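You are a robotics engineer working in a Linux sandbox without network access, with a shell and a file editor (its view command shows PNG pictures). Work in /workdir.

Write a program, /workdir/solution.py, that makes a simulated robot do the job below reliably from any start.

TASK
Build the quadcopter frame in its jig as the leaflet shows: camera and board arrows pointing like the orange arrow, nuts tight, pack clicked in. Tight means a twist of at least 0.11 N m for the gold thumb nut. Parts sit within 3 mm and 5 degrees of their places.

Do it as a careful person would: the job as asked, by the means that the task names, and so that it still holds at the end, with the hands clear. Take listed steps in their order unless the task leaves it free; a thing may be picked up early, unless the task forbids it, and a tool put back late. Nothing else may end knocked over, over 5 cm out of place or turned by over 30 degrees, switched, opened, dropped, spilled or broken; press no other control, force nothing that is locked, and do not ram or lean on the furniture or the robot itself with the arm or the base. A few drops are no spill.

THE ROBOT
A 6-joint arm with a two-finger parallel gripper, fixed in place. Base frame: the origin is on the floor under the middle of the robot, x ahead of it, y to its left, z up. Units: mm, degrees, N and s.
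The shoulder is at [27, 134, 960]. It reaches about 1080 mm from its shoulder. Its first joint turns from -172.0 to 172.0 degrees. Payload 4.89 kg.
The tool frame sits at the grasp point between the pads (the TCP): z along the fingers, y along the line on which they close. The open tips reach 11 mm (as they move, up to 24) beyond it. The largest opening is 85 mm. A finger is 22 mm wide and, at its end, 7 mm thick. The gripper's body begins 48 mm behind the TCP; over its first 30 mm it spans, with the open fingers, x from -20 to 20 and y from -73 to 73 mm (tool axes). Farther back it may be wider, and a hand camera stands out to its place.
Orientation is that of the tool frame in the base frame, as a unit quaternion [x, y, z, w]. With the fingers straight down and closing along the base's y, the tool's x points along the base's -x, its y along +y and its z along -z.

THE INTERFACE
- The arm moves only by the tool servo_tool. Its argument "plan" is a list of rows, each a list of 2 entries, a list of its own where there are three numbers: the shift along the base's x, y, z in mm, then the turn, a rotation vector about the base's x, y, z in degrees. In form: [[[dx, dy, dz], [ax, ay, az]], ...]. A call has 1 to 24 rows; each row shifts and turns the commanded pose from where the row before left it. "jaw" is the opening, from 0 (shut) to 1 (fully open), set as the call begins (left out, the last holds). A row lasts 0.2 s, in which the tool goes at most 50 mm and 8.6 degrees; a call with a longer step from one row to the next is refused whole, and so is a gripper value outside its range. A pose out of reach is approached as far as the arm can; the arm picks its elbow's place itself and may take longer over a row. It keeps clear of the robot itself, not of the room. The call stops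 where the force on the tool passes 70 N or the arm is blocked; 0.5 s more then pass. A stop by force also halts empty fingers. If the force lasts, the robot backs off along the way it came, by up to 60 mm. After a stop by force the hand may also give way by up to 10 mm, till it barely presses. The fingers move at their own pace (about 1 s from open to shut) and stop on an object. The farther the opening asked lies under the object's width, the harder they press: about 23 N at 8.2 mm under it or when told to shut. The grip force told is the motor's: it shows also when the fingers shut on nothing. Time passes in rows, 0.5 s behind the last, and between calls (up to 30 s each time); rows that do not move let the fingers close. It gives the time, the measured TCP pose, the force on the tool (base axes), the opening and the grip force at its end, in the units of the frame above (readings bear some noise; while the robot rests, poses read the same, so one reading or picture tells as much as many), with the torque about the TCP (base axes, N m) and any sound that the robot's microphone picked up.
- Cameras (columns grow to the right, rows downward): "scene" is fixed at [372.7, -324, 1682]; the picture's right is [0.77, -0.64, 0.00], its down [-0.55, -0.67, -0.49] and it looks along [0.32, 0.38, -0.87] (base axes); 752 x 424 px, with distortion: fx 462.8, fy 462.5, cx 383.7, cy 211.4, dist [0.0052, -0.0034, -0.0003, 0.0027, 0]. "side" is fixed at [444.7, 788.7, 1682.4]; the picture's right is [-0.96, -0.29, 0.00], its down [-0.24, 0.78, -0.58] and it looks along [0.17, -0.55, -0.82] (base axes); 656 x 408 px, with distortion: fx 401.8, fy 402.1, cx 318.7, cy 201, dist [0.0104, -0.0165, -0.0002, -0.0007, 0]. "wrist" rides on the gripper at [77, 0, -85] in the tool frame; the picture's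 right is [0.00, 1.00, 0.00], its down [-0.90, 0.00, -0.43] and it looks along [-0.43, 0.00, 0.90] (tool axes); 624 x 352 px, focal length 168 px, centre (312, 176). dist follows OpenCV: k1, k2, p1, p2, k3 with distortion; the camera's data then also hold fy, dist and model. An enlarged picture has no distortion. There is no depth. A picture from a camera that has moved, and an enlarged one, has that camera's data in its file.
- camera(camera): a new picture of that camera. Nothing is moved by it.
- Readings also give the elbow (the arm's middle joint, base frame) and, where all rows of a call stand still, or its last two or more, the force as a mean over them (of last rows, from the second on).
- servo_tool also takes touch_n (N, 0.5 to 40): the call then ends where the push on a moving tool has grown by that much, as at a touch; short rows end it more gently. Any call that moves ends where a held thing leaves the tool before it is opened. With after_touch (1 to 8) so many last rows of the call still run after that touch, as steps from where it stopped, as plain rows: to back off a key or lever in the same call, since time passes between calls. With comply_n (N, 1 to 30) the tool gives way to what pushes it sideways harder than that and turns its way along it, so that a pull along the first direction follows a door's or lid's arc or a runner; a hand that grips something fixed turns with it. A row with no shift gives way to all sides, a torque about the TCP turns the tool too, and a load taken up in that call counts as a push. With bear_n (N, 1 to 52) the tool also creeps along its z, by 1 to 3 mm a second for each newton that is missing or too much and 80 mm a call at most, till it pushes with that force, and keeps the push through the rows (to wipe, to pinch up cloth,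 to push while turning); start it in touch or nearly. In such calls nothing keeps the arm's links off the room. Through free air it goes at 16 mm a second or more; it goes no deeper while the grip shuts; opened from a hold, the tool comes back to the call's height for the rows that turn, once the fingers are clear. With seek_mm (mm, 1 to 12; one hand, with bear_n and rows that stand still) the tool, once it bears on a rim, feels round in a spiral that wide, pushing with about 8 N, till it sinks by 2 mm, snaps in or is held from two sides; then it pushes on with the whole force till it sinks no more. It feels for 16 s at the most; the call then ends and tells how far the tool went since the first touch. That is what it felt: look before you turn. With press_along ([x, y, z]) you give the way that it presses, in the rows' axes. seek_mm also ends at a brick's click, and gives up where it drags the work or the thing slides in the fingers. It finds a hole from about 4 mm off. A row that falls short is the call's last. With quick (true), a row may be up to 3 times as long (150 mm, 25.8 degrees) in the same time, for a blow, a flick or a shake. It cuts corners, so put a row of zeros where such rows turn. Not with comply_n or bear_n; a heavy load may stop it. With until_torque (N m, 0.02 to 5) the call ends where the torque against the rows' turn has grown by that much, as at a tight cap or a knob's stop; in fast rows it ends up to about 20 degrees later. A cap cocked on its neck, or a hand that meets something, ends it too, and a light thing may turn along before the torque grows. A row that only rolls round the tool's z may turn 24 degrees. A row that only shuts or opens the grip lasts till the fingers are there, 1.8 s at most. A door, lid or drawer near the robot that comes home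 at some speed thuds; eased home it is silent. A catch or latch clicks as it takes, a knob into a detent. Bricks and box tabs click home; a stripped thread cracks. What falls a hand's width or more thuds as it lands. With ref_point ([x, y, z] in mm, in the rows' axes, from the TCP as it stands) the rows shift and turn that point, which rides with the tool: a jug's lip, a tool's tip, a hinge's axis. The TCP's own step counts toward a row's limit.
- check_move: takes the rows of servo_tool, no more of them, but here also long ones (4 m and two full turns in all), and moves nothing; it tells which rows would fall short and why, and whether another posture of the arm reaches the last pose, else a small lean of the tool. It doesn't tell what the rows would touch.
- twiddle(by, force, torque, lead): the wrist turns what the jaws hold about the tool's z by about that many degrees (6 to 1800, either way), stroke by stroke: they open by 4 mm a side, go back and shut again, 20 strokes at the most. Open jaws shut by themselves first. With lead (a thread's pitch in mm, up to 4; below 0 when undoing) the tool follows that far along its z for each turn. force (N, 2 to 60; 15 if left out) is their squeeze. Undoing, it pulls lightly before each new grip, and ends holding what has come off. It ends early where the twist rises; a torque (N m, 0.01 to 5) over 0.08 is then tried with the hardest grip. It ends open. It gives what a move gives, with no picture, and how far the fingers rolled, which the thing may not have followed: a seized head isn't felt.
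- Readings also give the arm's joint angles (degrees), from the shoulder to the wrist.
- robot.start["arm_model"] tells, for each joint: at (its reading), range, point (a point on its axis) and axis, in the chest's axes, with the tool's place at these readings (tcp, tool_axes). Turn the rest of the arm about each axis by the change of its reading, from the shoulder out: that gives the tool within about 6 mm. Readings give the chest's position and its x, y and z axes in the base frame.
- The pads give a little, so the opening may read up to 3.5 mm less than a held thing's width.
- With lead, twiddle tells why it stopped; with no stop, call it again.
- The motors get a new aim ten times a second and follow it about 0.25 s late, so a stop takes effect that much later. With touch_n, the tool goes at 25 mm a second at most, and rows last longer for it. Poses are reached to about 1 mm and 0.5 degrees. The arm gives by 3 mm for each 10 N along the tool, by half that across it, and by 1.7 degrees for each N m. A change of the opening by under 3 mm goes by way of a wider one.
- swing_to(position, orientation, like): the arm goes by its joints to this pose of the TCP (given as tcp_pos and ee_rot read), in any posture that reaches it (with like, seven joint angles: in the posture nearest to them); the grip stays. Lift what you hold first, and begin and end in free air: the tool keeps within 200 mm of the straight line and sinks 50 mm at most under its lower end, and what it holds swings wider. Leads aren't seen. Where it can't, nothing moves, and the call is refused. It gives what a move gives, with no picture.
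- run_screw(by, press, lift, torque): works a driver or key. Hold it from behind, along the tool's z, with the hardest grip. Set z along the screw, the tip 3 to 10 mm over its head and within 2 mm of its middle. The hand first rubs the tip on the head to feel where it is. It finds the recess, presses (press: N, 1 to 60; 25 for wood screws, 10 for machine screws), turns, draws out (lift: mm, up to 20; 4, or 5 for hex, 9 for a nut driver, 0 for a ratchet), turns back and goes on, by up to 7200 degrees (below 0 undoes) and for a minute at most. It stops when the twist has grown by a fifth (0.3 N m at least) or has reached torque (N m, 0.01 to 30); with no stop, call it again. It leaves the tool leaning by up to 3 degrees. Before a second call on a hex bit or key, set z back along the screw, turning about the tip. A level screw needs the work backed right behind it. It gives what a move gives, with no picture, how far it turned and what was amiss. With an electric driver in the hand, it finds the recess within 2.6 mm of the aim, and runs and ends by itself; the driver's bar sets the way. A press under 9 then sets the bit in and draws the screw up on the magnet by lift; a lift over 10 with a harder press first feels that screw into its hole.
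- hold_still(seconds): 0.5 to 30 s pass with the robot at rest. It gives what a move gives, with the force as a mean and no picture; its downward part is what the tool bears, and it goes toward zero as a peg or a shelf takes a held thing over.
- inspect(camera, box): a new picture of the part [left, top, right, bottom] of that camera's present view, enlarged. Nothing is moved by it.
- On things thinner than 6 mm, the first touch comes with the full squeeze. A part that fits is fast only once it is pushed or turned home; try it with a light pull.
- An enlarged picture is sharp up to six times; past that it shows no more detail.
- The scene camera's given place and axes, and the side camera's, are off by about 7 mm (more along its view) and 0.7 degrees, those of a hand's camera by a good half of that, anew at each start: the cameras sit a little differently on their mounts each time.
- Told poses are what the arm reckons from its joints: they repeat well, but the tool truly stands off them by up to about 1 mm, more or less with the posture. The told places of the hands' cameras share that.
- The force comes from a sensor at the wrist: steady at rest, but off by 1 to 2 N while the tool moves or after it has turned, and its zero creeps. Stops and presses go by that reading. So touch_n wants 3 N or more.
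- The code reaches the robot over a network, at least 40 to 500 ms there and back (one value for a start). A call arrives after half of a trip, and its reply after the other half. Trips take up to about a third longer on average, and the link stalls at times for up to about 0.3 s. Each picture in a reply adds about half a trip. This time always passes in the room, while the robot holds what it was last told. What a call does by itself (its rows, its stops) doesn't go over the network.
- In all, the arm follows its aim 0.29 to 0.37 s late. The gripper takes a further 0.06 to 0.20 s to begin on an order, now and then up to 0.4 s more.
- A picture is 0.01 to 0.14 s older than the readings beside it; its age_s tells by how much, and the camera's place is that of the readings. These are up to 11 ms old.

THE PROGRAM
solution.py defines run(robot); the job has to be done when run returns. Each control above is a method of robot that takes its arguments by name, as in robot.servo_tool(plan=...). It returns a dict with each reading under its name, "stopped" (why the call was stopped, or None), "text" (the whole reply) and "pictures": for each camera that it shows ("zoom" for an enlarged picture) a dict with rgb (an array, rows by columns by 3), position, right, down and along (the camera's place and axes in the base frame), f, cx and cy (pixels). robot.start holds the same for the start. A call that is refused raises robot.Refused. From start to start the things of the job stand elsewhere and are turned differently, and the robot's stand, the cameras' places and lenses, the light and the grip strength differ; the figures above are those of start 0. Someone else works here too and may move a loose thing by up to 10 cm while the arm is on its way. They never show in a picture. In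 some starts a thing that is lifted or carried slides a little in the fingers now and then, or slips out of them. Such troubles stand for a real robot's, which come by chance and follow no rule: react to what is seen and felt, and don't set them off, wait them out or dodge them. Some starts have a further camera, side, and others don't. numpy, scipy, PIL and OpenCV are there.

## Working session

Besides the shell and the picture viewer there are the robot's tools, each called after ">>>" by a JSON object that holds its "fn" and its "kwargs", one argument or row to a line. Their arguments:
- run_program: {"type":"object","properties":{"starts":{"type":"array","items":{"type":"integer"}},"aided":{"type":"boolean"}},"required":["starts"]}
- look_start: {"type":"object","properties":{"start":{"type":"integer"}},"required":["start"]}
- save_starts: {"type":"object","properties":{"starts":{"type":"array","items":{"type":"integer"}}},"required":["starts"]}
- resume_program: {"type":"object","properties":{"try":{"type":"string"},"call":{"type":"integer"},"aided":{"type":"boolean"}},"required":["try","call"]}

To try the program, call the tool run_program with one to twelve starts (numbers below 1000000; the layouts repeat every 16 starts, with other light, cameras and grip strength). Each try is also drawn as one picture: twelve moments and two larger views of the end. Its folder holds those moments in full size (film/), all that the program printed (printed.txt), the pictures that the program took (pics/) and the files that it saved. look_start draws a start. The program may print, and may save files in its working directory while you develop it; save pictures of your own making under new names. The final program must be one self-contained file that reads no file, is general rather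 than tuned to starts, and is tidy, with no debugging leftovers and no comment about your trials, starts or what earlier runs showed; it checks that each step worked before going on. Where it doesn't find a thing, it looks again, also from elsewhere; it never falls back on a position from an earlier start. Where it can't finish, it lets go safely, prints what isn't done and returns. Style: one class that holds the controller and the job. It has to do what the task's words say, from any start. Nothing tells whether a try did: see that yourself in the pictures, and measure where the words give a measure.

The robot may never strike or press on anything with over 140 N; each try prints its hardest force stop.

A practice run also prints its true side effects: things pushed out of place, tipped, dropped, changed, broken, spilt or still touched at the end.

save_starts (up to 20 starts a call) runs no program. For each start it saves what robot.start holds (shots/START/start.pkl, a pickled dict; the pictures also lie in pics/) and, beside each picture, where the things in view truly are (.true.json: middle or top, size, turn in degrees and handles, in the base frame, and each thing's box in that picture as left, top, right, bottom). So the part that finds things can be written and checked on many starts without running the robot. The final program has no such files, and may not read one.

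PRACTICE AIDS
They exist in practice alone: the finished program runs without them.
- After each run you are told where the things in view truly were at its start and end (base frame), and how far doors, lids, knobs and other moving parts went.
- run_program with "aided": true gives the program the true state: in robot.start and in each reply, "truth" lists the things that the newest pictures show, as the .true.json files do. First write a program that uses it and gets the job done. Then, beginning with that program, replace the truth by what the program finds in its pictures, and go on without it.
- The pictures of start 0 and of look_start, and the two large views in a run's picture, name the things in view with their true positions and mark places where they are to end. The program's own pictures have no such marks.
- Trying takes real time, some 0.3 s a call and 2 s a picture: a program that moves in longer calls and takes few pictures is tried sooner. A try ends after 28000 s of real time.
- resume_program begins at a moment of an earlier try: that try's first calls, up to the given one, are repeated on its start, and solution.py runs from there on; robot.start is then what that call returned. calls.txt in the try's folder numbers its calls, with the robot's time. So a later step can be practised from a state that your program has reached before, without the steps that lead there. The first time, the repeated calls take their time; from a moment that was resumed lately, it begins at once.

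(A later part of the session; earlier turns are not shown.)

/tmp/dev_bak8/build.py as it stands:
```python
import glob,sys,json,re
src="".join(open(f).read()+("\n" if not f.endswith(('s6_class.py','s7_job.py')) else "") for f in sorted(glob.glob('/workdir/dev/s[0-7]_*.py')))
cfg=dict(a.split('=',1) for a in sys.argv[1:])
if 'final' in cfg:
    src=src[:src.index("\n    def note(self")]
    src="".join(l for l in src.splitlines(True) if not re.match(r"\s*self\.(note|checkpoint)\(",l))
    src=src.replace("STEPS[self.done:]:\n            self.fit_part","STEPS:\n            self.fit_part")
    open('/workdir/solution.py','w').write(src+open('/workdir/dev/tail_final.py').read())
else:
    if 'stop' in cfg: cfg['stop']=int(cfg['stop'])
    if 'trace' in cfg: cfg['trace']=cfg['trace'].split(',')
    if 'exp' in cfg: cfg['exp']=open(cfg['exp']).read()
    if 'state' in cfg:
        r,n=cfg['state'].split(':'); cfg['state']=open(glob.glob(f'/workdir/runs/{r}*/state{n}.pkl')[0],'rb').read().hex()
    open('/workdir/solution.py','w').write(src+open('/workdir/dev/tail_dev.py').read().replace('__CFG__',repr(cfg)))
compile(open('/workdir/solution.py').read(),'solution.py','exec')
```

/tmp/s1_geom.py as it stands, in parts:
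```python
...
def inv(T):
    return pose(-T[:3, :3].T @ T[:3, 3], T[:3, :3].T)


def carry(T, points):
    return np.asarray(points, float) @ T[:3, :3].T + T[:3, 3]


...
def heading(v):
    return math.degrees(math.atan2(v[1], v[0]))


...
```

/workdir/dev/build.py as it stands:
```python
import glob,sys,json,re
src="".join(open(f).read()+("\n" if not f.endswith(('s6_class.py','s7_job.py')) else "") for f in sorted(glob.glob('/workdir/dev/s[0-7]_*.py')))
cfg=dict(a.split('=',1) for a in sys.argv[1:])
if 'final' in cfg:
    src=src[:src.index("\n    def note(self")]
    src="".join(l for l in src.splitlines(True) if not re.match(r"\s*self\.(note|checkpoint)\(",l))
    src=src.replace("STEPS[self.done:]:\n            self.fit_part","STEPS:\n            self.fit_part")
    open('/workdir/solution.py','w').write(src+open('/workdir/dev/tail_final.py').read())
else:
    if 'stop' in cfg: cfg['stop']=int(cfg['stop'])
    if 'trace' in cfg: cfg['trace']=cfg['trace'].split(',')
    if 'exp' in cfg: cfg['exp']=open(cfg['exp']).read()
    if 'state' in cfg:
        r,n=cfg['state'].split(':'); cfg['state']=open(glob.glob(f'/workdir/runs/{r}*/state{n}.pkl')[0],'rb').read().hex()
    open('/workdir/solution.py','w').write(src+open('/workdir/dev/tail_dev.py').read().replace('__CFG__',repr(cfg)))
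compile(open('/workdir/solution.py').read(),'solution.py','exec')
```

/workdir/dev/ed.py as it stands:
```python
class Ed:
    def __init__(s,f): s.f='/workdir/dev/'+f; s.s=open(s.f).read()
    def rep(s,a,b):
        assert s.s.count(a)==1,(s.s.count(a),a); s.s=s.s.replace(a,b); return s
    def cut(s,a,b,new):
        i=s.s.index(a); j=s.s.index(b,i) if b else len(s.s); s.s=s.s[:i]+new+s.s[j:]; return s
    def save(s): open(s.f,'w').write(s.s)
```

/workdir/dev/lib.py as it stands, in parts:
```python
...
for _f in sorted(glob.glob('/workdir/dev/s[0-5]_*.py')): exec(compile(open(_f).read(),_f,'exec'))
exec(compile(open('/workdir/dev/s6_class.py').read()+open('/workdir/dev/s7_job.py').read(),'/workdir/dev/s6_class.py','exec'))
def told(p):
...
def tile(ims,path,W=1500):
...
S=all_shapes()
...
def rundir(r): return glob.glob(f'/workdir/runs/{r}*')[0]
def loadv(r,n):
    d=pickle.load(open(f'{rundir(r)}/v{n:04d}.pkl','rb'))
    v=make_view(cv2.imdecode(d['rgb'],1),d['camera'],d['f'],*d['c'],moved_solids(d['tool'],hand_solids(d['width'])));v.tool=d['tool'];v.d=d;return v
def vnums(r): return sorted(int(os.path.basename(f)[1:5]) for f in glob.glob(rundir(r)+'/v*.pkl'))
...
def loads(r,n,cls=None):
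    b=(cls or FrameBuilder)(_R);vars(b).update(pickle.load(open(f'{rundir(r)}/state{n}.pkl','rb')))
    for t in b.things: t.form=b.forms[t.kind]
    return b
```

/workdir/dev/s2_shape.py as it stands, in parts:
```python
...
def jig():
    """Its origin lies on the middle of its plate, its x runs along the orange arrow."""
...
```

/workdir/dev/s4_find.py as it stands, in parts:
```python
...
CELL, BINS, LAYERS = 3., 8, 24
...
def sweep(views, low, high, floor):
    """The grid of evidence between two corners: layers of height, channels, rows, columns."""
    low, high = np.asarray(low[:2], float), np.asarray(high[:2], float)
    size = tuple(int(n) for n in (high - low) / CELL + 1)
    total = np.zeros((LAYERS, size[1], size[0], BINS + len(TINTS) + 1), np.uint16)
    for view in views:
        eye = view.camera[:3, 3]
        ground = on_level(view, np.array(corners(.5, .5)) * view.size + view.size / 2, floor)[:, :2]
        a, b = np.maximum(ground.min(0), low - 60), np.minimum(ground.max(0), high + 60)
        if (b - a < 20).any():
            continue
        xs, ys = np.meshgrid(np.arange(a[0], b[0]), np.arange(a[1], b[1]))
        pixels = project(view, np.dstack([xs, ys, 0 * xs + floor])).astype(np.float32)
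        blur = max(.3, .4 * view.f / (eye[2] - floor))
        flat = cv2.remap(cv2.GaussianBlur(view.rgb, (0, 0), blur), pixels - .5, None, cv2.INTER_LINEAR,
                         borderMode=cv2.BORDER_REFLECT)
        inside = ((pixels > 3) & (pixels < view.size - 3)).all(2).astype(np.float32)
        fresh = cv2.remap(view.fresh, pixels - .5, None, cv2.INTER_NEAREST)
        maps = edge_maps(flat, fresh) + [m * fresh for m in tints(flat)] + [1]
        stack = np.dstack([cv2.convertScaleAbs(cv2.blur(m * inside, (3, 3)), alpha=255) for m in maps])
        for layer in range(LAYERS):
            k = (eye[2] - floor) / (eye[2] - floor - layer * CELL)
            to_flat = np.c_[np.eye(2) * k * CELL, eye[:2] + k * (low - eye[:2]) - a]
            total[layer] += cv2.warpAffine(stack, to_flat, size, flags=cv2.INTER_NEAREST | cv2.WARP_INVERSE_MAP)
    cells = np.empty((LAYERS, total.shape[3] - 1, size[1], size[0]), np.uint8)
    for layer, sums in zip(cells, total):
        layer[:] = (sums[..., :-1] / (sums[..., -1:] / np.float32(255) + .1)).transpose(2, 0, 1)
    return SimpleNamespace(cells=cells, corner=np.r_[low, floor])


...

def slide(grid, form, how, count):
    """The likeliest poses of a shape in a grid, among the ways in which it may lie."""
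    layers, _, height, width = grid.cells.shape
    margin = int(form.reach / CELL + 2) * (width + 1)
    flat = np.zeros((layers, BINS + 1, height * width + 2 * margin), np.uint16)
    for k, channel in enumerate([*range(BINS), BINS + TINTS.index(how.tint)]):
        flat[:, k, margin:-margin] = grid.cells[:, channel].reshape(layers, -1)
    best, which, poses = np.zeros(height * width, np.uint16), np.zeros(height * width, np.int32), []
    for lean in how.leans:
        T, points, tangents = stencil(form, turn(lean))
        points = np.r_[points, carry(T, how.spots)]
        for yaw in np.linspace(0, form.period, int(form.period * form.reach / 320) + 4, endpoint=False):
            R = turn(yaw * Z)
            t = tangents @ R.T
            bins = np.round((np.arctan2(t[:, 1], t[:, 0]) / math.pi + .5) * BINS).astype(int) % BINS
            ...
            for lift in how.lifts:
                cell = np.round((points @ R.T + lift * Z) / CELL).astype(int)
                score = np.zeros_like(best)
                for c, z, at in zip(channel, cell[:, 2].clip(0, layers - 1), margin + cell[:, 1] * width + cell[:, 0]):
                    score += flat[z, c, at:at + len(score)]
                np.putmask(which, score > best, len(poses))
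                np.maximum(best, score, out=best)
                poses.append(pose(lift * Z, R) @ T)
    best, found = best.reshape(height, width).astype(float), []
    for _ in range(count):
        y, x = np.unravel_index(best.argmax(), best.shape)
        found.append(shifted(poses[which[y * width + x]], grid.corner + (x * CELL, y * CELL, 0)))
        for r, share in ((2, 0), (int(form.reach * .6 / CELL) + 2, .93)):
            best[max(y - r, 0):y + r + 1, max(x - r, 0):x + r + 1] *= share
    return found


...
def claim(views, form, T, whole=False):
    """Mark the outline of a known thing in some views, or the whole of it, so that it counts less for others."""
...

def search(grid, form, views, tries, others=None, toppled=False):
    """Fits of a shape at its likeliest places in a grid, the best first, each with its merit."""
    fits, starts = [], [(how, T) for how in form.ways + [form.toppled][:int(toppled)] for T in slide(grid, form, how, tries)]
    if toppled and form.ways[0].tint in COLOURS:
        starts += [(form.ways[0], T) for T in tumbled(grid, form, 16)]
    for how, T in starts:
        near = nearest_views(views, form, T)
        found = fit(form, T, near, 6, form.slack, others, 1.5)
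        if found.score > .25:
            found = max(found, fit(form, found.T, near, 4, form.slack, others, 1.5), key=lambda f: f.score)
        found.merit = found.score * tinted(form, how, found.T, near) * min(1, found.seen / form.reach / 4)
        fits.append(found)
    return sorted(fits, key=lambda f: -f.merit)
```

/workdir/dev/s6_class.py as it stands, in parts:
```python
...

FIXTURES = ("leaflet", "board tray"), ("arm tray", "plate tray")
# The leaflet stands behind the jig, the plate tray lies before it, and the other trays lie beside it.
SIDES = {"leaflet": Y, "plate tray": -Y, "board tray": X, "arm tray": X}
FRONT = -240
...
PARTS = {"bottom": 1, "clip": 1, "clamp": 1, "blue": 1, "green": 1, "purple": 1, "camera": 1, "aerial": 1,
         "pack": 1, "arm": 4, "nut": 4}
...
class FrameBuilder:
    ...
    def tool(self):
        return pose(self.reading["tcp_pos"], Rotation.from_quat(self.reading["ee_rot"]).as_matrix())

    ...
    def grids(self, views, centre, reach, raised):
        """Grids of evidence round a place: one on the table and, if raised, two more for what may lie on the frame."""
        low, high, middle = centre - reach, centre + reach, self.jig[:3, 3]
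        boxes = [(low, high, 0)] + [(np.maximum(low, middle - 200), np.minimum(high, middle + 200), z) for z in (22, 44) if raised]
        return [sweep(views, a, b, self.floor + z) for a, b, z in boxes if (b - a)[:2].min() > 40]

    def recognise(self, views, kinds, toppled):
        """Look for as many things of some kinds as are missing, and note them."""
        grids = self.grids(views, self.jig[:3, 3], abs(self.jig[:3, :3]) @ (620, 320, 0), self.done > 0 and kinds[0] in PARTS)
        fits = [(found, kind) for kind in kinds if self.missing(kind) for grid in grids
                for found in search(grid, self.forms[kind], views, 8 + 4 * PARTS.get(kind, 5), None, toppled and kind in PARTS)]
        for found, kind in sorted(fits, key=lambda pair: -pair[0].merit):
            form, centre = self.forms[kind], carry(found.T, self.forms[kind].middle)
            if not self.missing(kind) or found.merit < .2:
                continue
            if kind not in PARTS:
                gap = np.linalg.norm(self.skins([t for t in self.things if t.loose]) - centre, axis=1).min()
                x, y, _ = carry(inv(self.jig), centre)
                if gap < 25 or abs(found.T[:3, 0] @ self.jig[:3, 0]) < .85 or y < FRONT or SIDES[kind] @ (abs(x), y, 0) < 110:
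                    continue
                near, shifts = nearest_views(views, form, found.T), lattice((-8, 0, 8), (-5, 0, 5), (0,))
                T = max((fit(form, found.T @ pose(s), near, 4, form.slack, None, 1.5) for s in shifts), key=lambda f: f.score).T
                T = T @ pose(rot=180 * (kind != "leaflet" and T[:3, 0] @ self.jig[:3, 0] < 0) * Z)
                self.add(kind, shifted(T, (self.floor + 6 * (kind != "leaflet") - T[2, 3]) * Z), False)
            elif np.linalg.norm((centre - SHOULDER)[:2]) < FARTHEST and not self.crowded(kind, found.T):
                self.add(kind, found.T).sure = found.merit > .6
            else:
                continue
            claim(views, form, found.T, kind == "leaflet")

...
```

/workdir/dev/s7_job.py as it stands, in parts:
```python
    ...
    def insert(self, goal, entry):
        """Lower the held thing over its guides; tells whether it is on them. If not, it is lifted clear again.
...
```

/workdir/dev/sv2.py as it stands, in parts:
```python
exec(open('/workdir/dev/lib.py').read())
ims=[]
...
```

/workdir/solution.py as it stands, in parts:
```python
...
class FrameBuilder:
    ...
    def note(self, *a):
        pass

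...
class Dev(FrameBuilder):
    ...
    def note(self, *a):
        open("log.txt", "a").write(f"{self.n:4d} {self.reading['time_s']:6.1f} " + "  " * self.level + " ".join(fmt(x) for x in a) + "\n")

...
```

View /tmp/a.png

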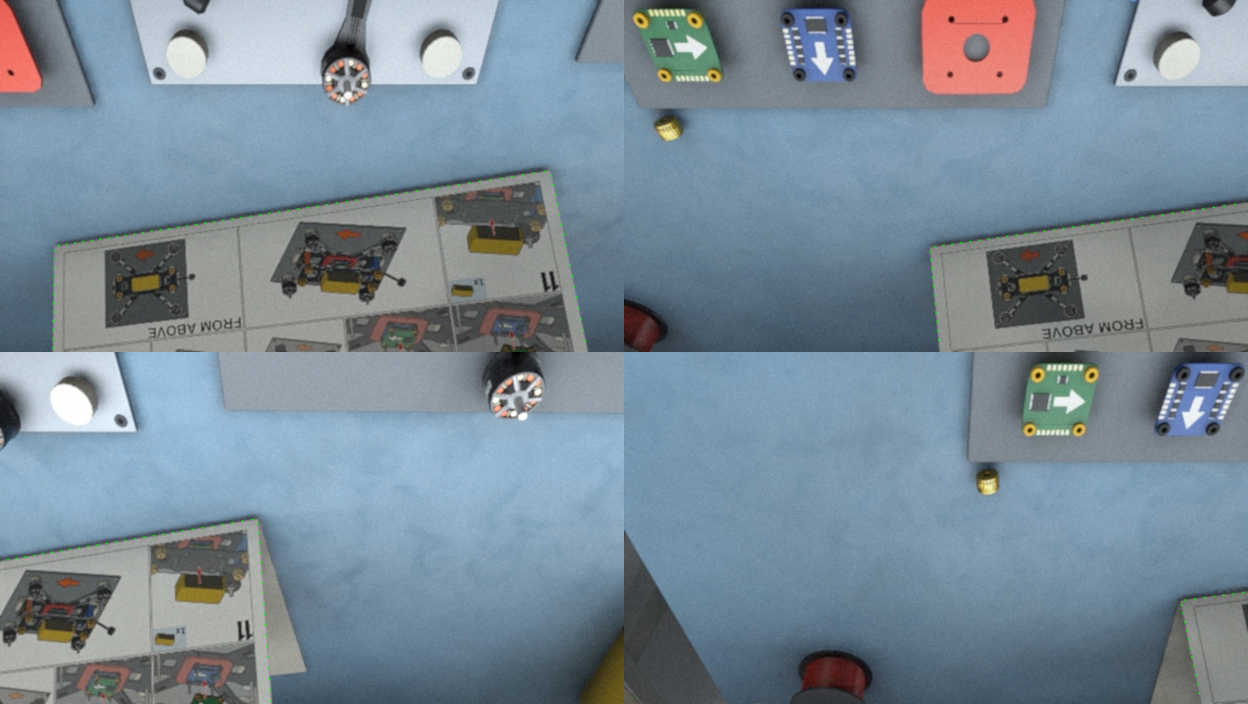

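```bash
cd /workdir/dev; cat s1_geom.py | grep -n "def \|^[A-Z]"; cat > /tmp/e41.py <<'E'
import sys; sys.path.insert(0,'/workdir/dev')
from ed import Ed
e=Ed('s4_find.py')
e.rep('''    return SimpleNamespace(cells=cells, corner=np.r_[low, floor])
''','''    places = np.dstack(np.meshgrid(np.arange(size[0]), np.arange(size[1]), [0])) * CELL + np.r_[low, floor]
    return SimpleNamespace(cells=cells, corner=np.r_[low, floor], places=places)
''')
e.rep('''def slide(grid, form, how, count):
    """The likeliest poses of a shape in a grid, among the ways in which it may lie."""
''','''def slide(grid, form, how, count, allowed):
    """The likeliest poses of a shape in the allowed cells of a grid, among the ways in which it may lie."""
''')
e.rep('''best.reshape(height, width).astype(float), []''','''best.reshape(height, width).astype(float) * allowed, []''')
e.rep('''grid.corner + (x * CELL, y * CELL, 0)))''','''grid.places[y, x]))''')
e.rep('''def search(grid, form, views, tries, others=None, toppled=False):''','''def search(grid, form, views, tries, others=None, toppled=False, allowed=True):''')
e.rep('''for T in slide(grid, form, how, tries)]''','''for T in slide(grid, form, how, tries, allowed)]''')
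e.save()
e=Ed('s6_class.py')
e.rep('''    def recognise(self, views, kinds, toppled):
''','''    def belongs(self, kind, places):
        """Whether some places are on the side of the jig where a fixture stands; parts may lie anywhere."""
        if kind in PARTS:
            return True
        own = carry(inv(self.jig), places)
        return (own[..., 1] > FRONT) & (np.where(X, abs(own), own) @ SIDES[kind] > 110)

    def recognise(self, views, kinds, toppled):
''')
e.rep('''                for found in search(grid, self.forms[kind], views, 8 + 4 * PARTS.get(kind, 5), None, toppled and kind in PARTS)]
''','''                for found in search(grid, self.forms[kind], views, 8 + 4 * PARTS.get(kind, 5), None,
                                    toppled and kind in PARTS, self.belongs(kind, grid.places))]
''')
e.rep('''                x, y, _ = carry(inv(self.jig), centre)
                if gap < 25 or abs(found.T[:3, 0] @ self.jig[:3, 0]) < .85 or y < FRONT or SIDES[kind] @ (abs(x), y, 0) < 110:
''','''                if gap < 25 or abs(found.T[:3, 0] @ self.jig[:3, 0]) < .85 or not self.belongs(kind, centre):
''')
e.save()
E
python /tmp/e41.py; cat > /tmp/t35.py <<'E'
exec(open('/workdir/dev/lib.py').read())
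from multiprocessing import Pool
def go(r):
  try:
    st=min(int(x[5:-4]) for x in os.listdir(rundir(r)) if x.startswith('state'))
    b=loads(r,st); b.things=[t for t in b.things if t.kind=='jig']
    N=vnums(r); V=[loadv(r,n) for n in N[2:17]+N[17:23:3]]
    for v in V: v.camera=v.tool@b.mount
    for t in b.things: claim(V,t.form,t.T)
    for kinds in FIXTURES: b.recognise(V,kinds,False)
    o=[]
    for k in ("leaflet","board tray","arm tray","plate tray"):
        t=[t for t in b.things if t.kind==k]
        if not t: o.append('none');continue
        T=inv(b.jig)@t[0].T;c=carry(T,S[k].middle);o.append('%4.0f %4.0f %3.0f'%(c[0],c[1],heading(T[:3,0])))
    return int(r.split('start')[1])%16,r[-3:],' |'.join(o)
  except Exception as e: return 99,r,repr(e)
R=[os.path.basename(d) for d in sorted(glob.glob('/workdir/runs/033*')+glob.glob('/workdir/runs/02[5689]*')) if len(glob.glob(d+'/v00[0-4]*.pkl'))>20]
with Pool(2) as p: res=p.map(go,R,1)
for x in sorted(res): print(*x)
E
time OMP_NUM_THREADS=1 python /tmp/t35.py
```

```text
3:X, Y, Z = np.eye(3)
6:def unit(v):
11:def turn(vector):
16:def turn_of(matrix):
21:def pose(place=(0, 0, 0), rot=(0, 0, 0)):
29:def inv(T):
33:def carry(T, points):
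37:def shifted(T, by):
41:def nudged(T, step, about):
47:def angle(a, b):
51:def wrap(degrees):
55:def heading(v):
59:def swing(a, b):
67:def apart(A, B):
0 256    0  236  -0 | 290    2   0 |-289   33   5 |  10 -175  -2
0 272   -0  236   0 | 290    3   0 |-289   31   5 |  11 -175  -1
0 288    1  236  -0 | 290    1  -0 |-289   34   4 |  11 -175  -2
1 257  -15  251  -1 | 290    3   0 |-290   -1   0 |  25 -185   4
1 273  -15  251  -1 | 290    1  -0 |-290    1  -0 |  24 -185   3
1 289  -16  251  -1 | 290    3   0 |-290   -1   0 |  24 -184   3
2 258   33  264   6 | 290    2   0 |-290    1  -0 |  57 -192   2
2 274   32  263   6 | 290    1  -0 |-290    0  -0 |  57 -192   2
3 243   57  259   9 | 290    2   0 |-290    0   0 |  20 -193   0
3 291   56  260   9 | 290    3   0 |-289   -1   0 |  20 -193   1
3 403   57  260   9 | 290    3   0 |-289   -1   0 |  21 -193   1
4 260  -63  266  -1 | 290    3  -0 |-338   -1   8 | -57 -184  -2
4 276  -63  265  -1 | 290    3   0 |-337   -2   9 | -57 -184  -1
4 292  -62  266  -1 | 290    2  -0 |-338   -0   8 | -57 -184  -2
5 229   44  233   2 | 291    3   0 |-313   -1   6 |  -1 -185   0
5 293   45  233   2 | 290    3  -0 |-313   -1   6 |  -1 -185   0
6 262    7  286   9 | 290    4   0 |-337  -19   2 | -39 -187   2
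6 278    7  286   9 | 290    3   0 |-337  -18   2 | -40 -187   2
7 231  -42  256   7 | 291    3   0 |-294  -17  -2 |   1 -181   0
7 295  -41  256   7 | 290    2  -0 |-294  -15  -2 |  -0 -181  -0
8 264  -25  277  -9 | 290    2   0 |-317   -0   8 |  41 -184   2
8 280  -25  277  -9 | 290    3   0 |-317   -1   8 |  41 -184   2
8 312  -25  276  -9 | 290    4   0 |-317   -2   8 |  41 -184   2
9 265   10  282  11 | 290    3   0 |-297  -13  -0 |  -9 -196  -0
9 281   10  282  11 | 290    4   0 |-297  -14  -0 |  -8 -196  -0
9 313 none | 290    2   0 |-297  -12  -0 |  -9 -196  -0
10 266  -78  245  -3 | 271    8   6 |-298   32   3 |   0 -181   0
10 282  -77  246  -3 | 271    8   6 |-298   34   2 |  -0 -181  -0
10 314  -78  245  -3 | 270    9   6 |-298   32   3 |   0 -181   0
11 251   16  282  -2 | 294    1  -0 |-278  -16   1 |   8 -191   0
11 299   15  282  -1 | 294    4   0 |-278  -18   1 |   9 -191   1
11 315   15  282  -2 | 294    2   0 |-278  -16   1 |   8 -191   0
12 316  -77  231   1 | 289    5   0 |-337   -1   7 |   1 -182   0
13 301   12  284   1 | 280   -7   0 |-309   11  -9 |  14 -187  -1
14 318  -41  255  -3 | 290    2   0 |-324   26  -6 | -34 -177   1
15 239   48  241   5 | 290    2   0 |-290    0   0 |  30 -199   1
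15 255   48  241   5 | 290    3   0 |-290   -0   0 |  30 -199   1
15 319   47  240   5 | 290    2   0 |-290   -0   0 |  30 -199   1
real	1m47.795s
user	3m26.650s
sys	0m3.789s
```

```bash
cd /workdir/dev; grep -n "def shape" -A32 s2_shape.py; grep -n "def way" -A6 s2_shape.py; cat > /tmp/t36.py <<'E'
exec(open('/workdir/dev/lib.py').read())
ims=[]
for r in ('033_start313','028_start281'):
    st=min(int(x[5:-4]) for x in os.listdir(rundir(r)) if x.startswith('state'))
    b=loads(r,st); b.things=[t for t in b.things if t.kind=='jig']
    N=vnums(r); V=[loadv(r,n) for n in N[2:17]+N[17:23:3]]
    for v in V: v.camera=v.tool@b.mount
    for t in b.things: claim(V,t.form,t.T)
    form=S['leaflet']
    g=b.grids(V,b.jig[:3,3],abs(b.jig[:3,:3])@(620,320,0),False)[0]
    al=b.belongs('leaflet',g.places)
    print(len(form.ways[0].spots),[(*carry(inv(b.jig)@T,form.middle)[:2].round().astype(int).tolist(),int(heading((inv(b.jig)@T)[:3,0]))) for T in slide(g,form,form.ways[0],28,al)])
    print([(*carry(inv(b.jig)@f.T,form.middle)[:2].round().astype(int).tolist(),int(heading((inv(b.jig)@f.T)[:3,0])),round(float(f.merit),2)) for f in search(g,form,V,28,None,False,al)[:8]])
    for z in (1,10): ims.append(cv2.resize(np.dstack([g.cells[z,:8].max(0)]*2+[al.astype(np.uint8)*90]).transpose(1,0,2),None,fx=1.8,fy=1.8))
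tile(ims,'/tmp/a.png',1600)
E
time python /tmp/t36.py
```

```text
138:def shape(pieces, *ways, period=360, slack=(9, 9, 9, 12, 12, 12), sinks=()):
139-    """A thing's model. It looks the same after a turn by period degrees; sinks are the rims of its countersinks."""
140-    rows = np.vstack([p[0] for p in pieces])
141-    skin = np.vstack([p[2] for p in pieces])
142-    middle = (skin.min(0) + skin.max(0)) / 2
143-    rests, ups, ends = settling(skin)
144-    form = SimpleNamespace(edges=rows[rows[:, 13] > 0], solids=np.array([s for p in pieces for s in p[1]]), skin=skin,
145-                           middle=middle, reach=np.linalg.norm(skin - middle, axis=1).max(),
146-                           rests=rests, ups=ups, ends=ends,
147-                           ways=list(ways) or [way()], period=period, slack=slack, underside=None)
148-    form.toppled = way(form.ways[-1].tint, form.ways[-1].spots, [turn_of(swing(up, Z)) for up in form.rests], (0, 6))
149-    if sinks:
150-        rims = np.vstack([mark(rim, 0, -Z)[0] for rim in sinks])
151-        form.underside = SimpleNamespace(edges=rims, solids=form.solids, middle=middle)
152-    return form
153-
154-
155-def lattice(*axes):
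156-    return np.array(list(itertools.product(*axes)), float)
157-
158-
159-def corners(x, y):
160-    return [(x, y), (-x, y), (-x, -y), (x, -y)]
161-
162-
163-def oblong(x0, x1, y0, y1):
164-    return [(x1, y1), (x0, y1), (x0, y0), (x1, y0)]
165-
166-
167-def arrow(tail, neck, tip, shaft, head, y=0.):
168-    return [(a, y + b) for a, b in mirrored([(tip, 0), (neck, head), (neck, shaft), (tail, shaft)])]
169-
170-
111:def way(tint="dark", spots=(), leans=((0, 0, 0),), lifts=(0,)):
112-    """How a thing may lie: the spots that then show its tint, its turns at rest, its heights over the table."""
113-    return SimpleNamespace(tint=tint, spots=np.reshape(spots, (-1, 3)), leans=leans, lifts=lifts)
114-
115-
116-def settling(skin):
117-    """In a body's own frame: the directions that can point up at rest, many others, and the rest that each topples to."""
0 [(-32, 305, 179), (-194, 306, 179), (-356, 306, 179), (-17, 305, 179), (36, 128, -169), (-365, 306, 179), (-185, 306, 179), (-8, 305, 179), (-374, 306, 179), (172, 305, 179), (45, 128, -169), (415, 304, 179), (-203, 306, 179), (1, 305, 179), (-386, 306, 179), (181, 305, 179), (27, 125, -169), (457, 304, 179), (-395, 306, 179), (244, 305, 179), (10, 305, 179), (-170, 306, 179), (427, 304, 179), (54, 131, -169), (-404, 306, 179), (235, 305, 179), (-212, 306, 179), (469, 304, 179)]
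[(27, 126, -168, 0.02), (36, 129, -168, 0.02), (-32, 305, 179, 0.0), (-194, 306, 179, 0.0), (-356, 306, 179, 0.0), (-17, 305, 179, 0.0), (-365, 306, 179, 0.0), (-185, 306, 179, 0.0)]
0 [(8, 283, 11), (-193, 308, -179), (-403, 307, -179), (17, 286, 11), (-154, 309, -179), (0, 121, -168), (-394, 307, -179), (185, 308, -179), (-184, 308, -179), (8, 310, -179), (347, 309, -179), (-358, 307, -179), (-9, 117, -168), (-172, 309, -179), (-412, 307, -179), (416, 309, -179), (170, 308, -179), (-7, 309, -179), (9, 121, -168), (383, 309, -179), (-367, 307, -179), (215, 308, -179), (24, 124, -168), (-202, 308, -179), (-385, 307, -179), (17, 310, -179), (407, 309, -179), (197, 308, -179)]
[(10, 282, 11, 0.65), (18, 284, 11, 0.47), (25, 121, -168, 0.03), (6, 122, -168, 0.02), (6, 119, -168, 0.01), (-1, 119, -168, 0.01), (-193, 308, -179, 0.0), (-403, 307, -179, 0.0)]
real	0m5.447s
user	0m6.482s
sys	0m0.315s
```

View /tmp/a.png

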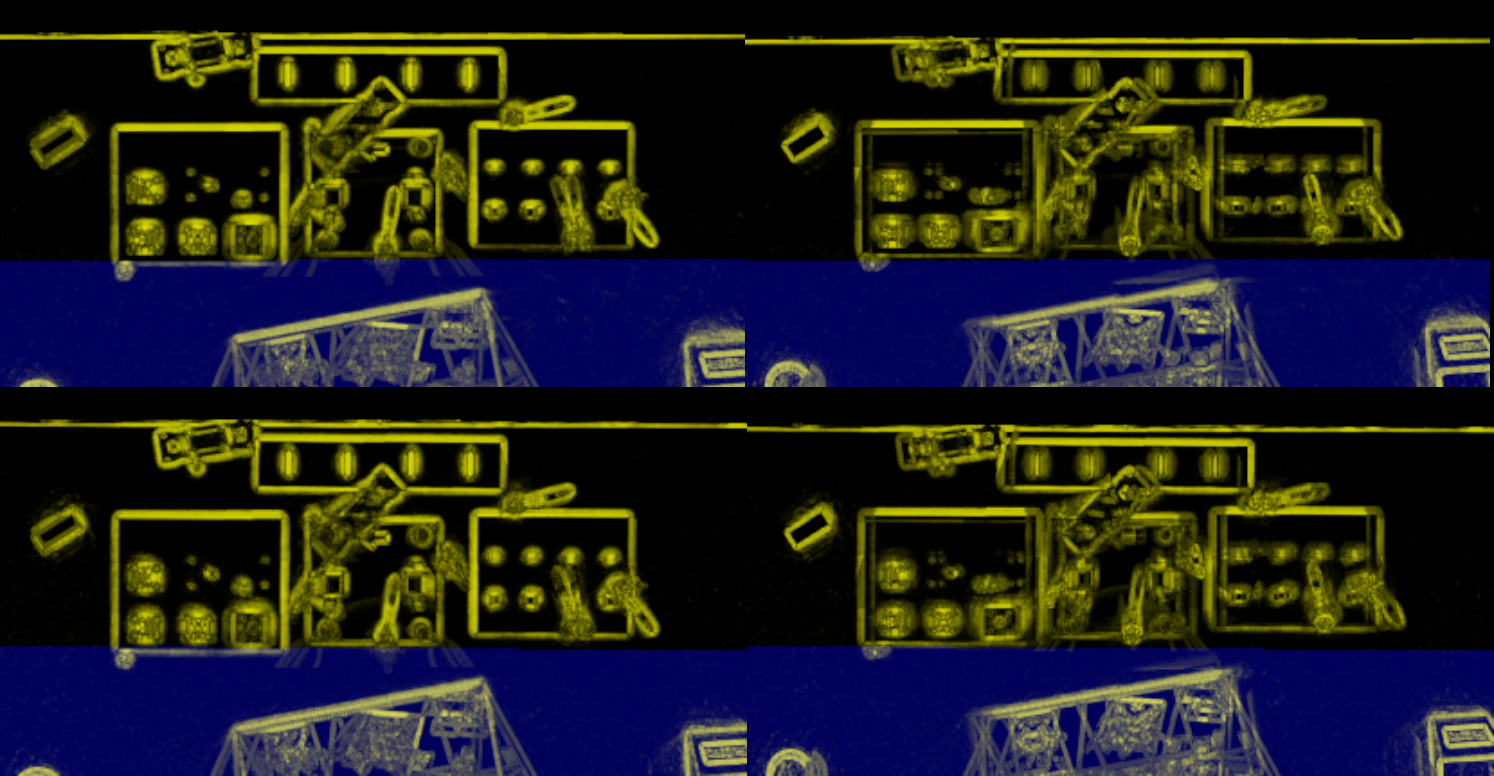

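```bash
cd /workdir/dev; cat > /tmp/e42.py <<'E'
import sys; sys.path.insert(0,'/workdir/dev')
from ed import Ed
e=Ed('s4_find.py')
e.rep('''    layers, _, height, width = grid.cells.shape
    margin = int(form.reach / CELL + 2) * (width + 1)
''','''    layers, _, height, columns = grid.cells.shape
    border = int(form.reach / CELL + 2)
    width = columns + border
    margin = border * (width + 1)
''')
e.rep('''grid.cells[:, channel].reshape(layers, -1)''','''np.pad(grid.cells[:, channel], ((0, 0), (0, 0), (0, border))).reshape(layers, -1)''')
e.rep('''best.reshape(height, width).astype(float) * allowed''','''best.reshape(height, width)[:, :columns].astype(float) * allowed''')
e.save()
E
python /tmp/e42.py; python /tmp/t36.py | cut -c1-400; time OMP_NUM_THREADS=1 python /tmp/t35.py | awk '{printf "%s;", $0} END {print ""}' | tr -s ' '; python build.py final=1; cp /workdir/solution.py final_v2.py; rm -rf /tmp/dev_bak9; mkdir /tmp/dev_bak9; cp *.py par.json /tmp/dev_bak9; grep -c "note(" /workdir/solution.py
```

```text
0 [(9, 281, 10), (19, 284, 10), (3, 119, -169), (0, 281, 10), (-6, 119, -169), (15, 119, -169), (28, 287, 10), (24, 119, -169), (37, 287, 10), (33, 119, -169), (-9, 281, 10), (-15, 116, -169), (46, 290, 10), (213, 161, -169), (-183, 246, 10), (208, 320, 10), (201, 158, -169), (-246, 111, 89), (-24, 113, -169), (-18, 281, 9), (-192, 246, 10), (228, 113, -88), (199, 320, 10), (-6, 110, -169), (210, 
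[(11, 281, 10, 0.91), (19, 284, 10, 0.58), (1, 281, 10, 0.55), (27, 286, 10, 0.3), (37, 287, 10, 0.3), (212, 320, 10, 0.27), (45, 289, 10, 0.26), (-8, 279, 10, 0.25)]
0 [(8, 283, 11), (17, 286, 11), (0, 121, -168), (-1, 283, 11), (-9, 117, -168), (9, 121, -168), (26, 286, 11), (35, 289, 11), (-18, 117, -168), (47, 292, 11), (-27, 114, -168), (24, 124, -168), (213, 164, -168), (-246, 113, 89), (-10, 282, 11), (-246, 128, 90), (-36, 114, -168), (222, 164, -168), (56, 292, 11), (-45, 111, -168), (228, 113, -89), (507, 111, -89), (-246, 137, 90), (8, 292, 11), (209
[(10, 282, 11, 0.65), (6, 290, 11, 0.53), (2, 280, 11, 0.5), (18, 284, 11, 0.47), (24, 283, 11, 0.3), (-247, 110, 89, 0.24), (58, 291, 11, 0.24), (48, 289, 11, 0.23)]
0 256 0 236 -0 | 290 2 0 |-289 33 5 | 10 -175 -2;0 272 -0 236 0 | 290 3 0 |-289 31 5 | 11 -175 -1;0 288 1 236 -0 | 290 1 -0 |-289 34 4 | 11 -175 -2;1 257 -15 251 -1 | 290 3 0 |-290 -1 0 | 25 -185 4;1 273 -15 251 -1 | 290 1 -0 |-290 1 -0 | 24 -185 3;1 289 -16 251 -1 | 290 3 0 |-290 -1 0 | 24 -184 3;2 258 33 264 6 | 290 2 0 |-290 1 -0 | 57 -192 2;2 274 32 263 6 | 290 1 -0 |-290 0 -0 | 57 -192 2;3 243 57 259 9 | 290 2 0 |-290 0 0 | 20 -193 0;3 291 56 260 9 | 290 3 0 |-289 -1 0 | 20 -193 1;3 403 57 260 9 | 290 3 0 |-289 -1 0 | 21 -193 1;4 260 -63 266 -1 | 290 3 -0 |-338 -1 8 | -57 -184 -2;4 276 -63 265 -1 | 290 3 0 |-337 -2 9 | -57 -184 -1;4 292 -62 266 -1 | 290 2 -0 |-338 -0 8 | -57 -184 -2;5 229 44 233 2 | 291 3 0 |-313 -1 6 | -1 -185 0;5 293 45 233 2 | 290 3 -0 |-313 -1 6 | -1 -185 0;6 262 7 286 9 | 290 4 0 |-337 -19 2 | -39 -187 2;6 278 7 286 9 | 290 3 0 |-337 -18 2 | -40 -187 2;7 231 -42 256 7 | 291 3 0 |-294 -17 -2 | 1 -181 0;7 295 -41 256 7 | 290 2 -0 |-294 -15 -2 | -0 -181 -0;8 264 -25 277 -9 | 290 2 0 |-317 -0 8 | 41 -184 2;8 280 -25 277 -9 | 290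 3 0 |-317 -1 8 | 41 -184 2;8 312 -25 276 -9 | 290 4 0 |-317 -2 8 | 41 -184 2;9 265 10 282 11 | 290 3 0 |-297 -13 -0 | -9 -196 -0;9 281 10 282 11 | 290 4 0 |-297 -14 -0 | -8 -196 -0;9 313 11 281 11 | 290 2 0 |-297 -12 -0 | -9 -196 -0;10 266 -78 245 -3 | 271 8 6 |-298 32 3 | 0 -181 0;10 282 -77 246 -3 | 271 8 6 |-298 34 2 | -0 -181 -0;10 314 -78 245 -3 | 270 9 6 |-298 32 3 | 0 -181 0;11 251 16 282 -2 | 294 1 -0 |-278 -16 1 | 8 -191 0;11 299 15 282 -1 | 294 4 0 |-278 -18 1 | 9 -191 1;11 315 15 282 -2 | 294 2 0 |-278 -16 1 | 8 -191 0;12 316 -77 231 1 | 289 5 0 |-337 -1 7 | 1 -182 0;13 301 12 284 1 | 280 -7 0 |-309 11 -9 | 14 -187 -1;14 318 -41 255 -3 | 290 2 0 |-324 26 -6 | -34 -177 1;15 239 48 241 5 | 290 2 0 |-290 0 0 | 30 -199 1;15 255 48 241 5 | 290 3 0 |-290 -0 0 | 30 -199 1;15 319 47 240 5 | 290 2 0 |-290 -0 0 | 30 -199 1;
0
real	1m48.255s
user	3m28.995s
sys	0m3.612s
```

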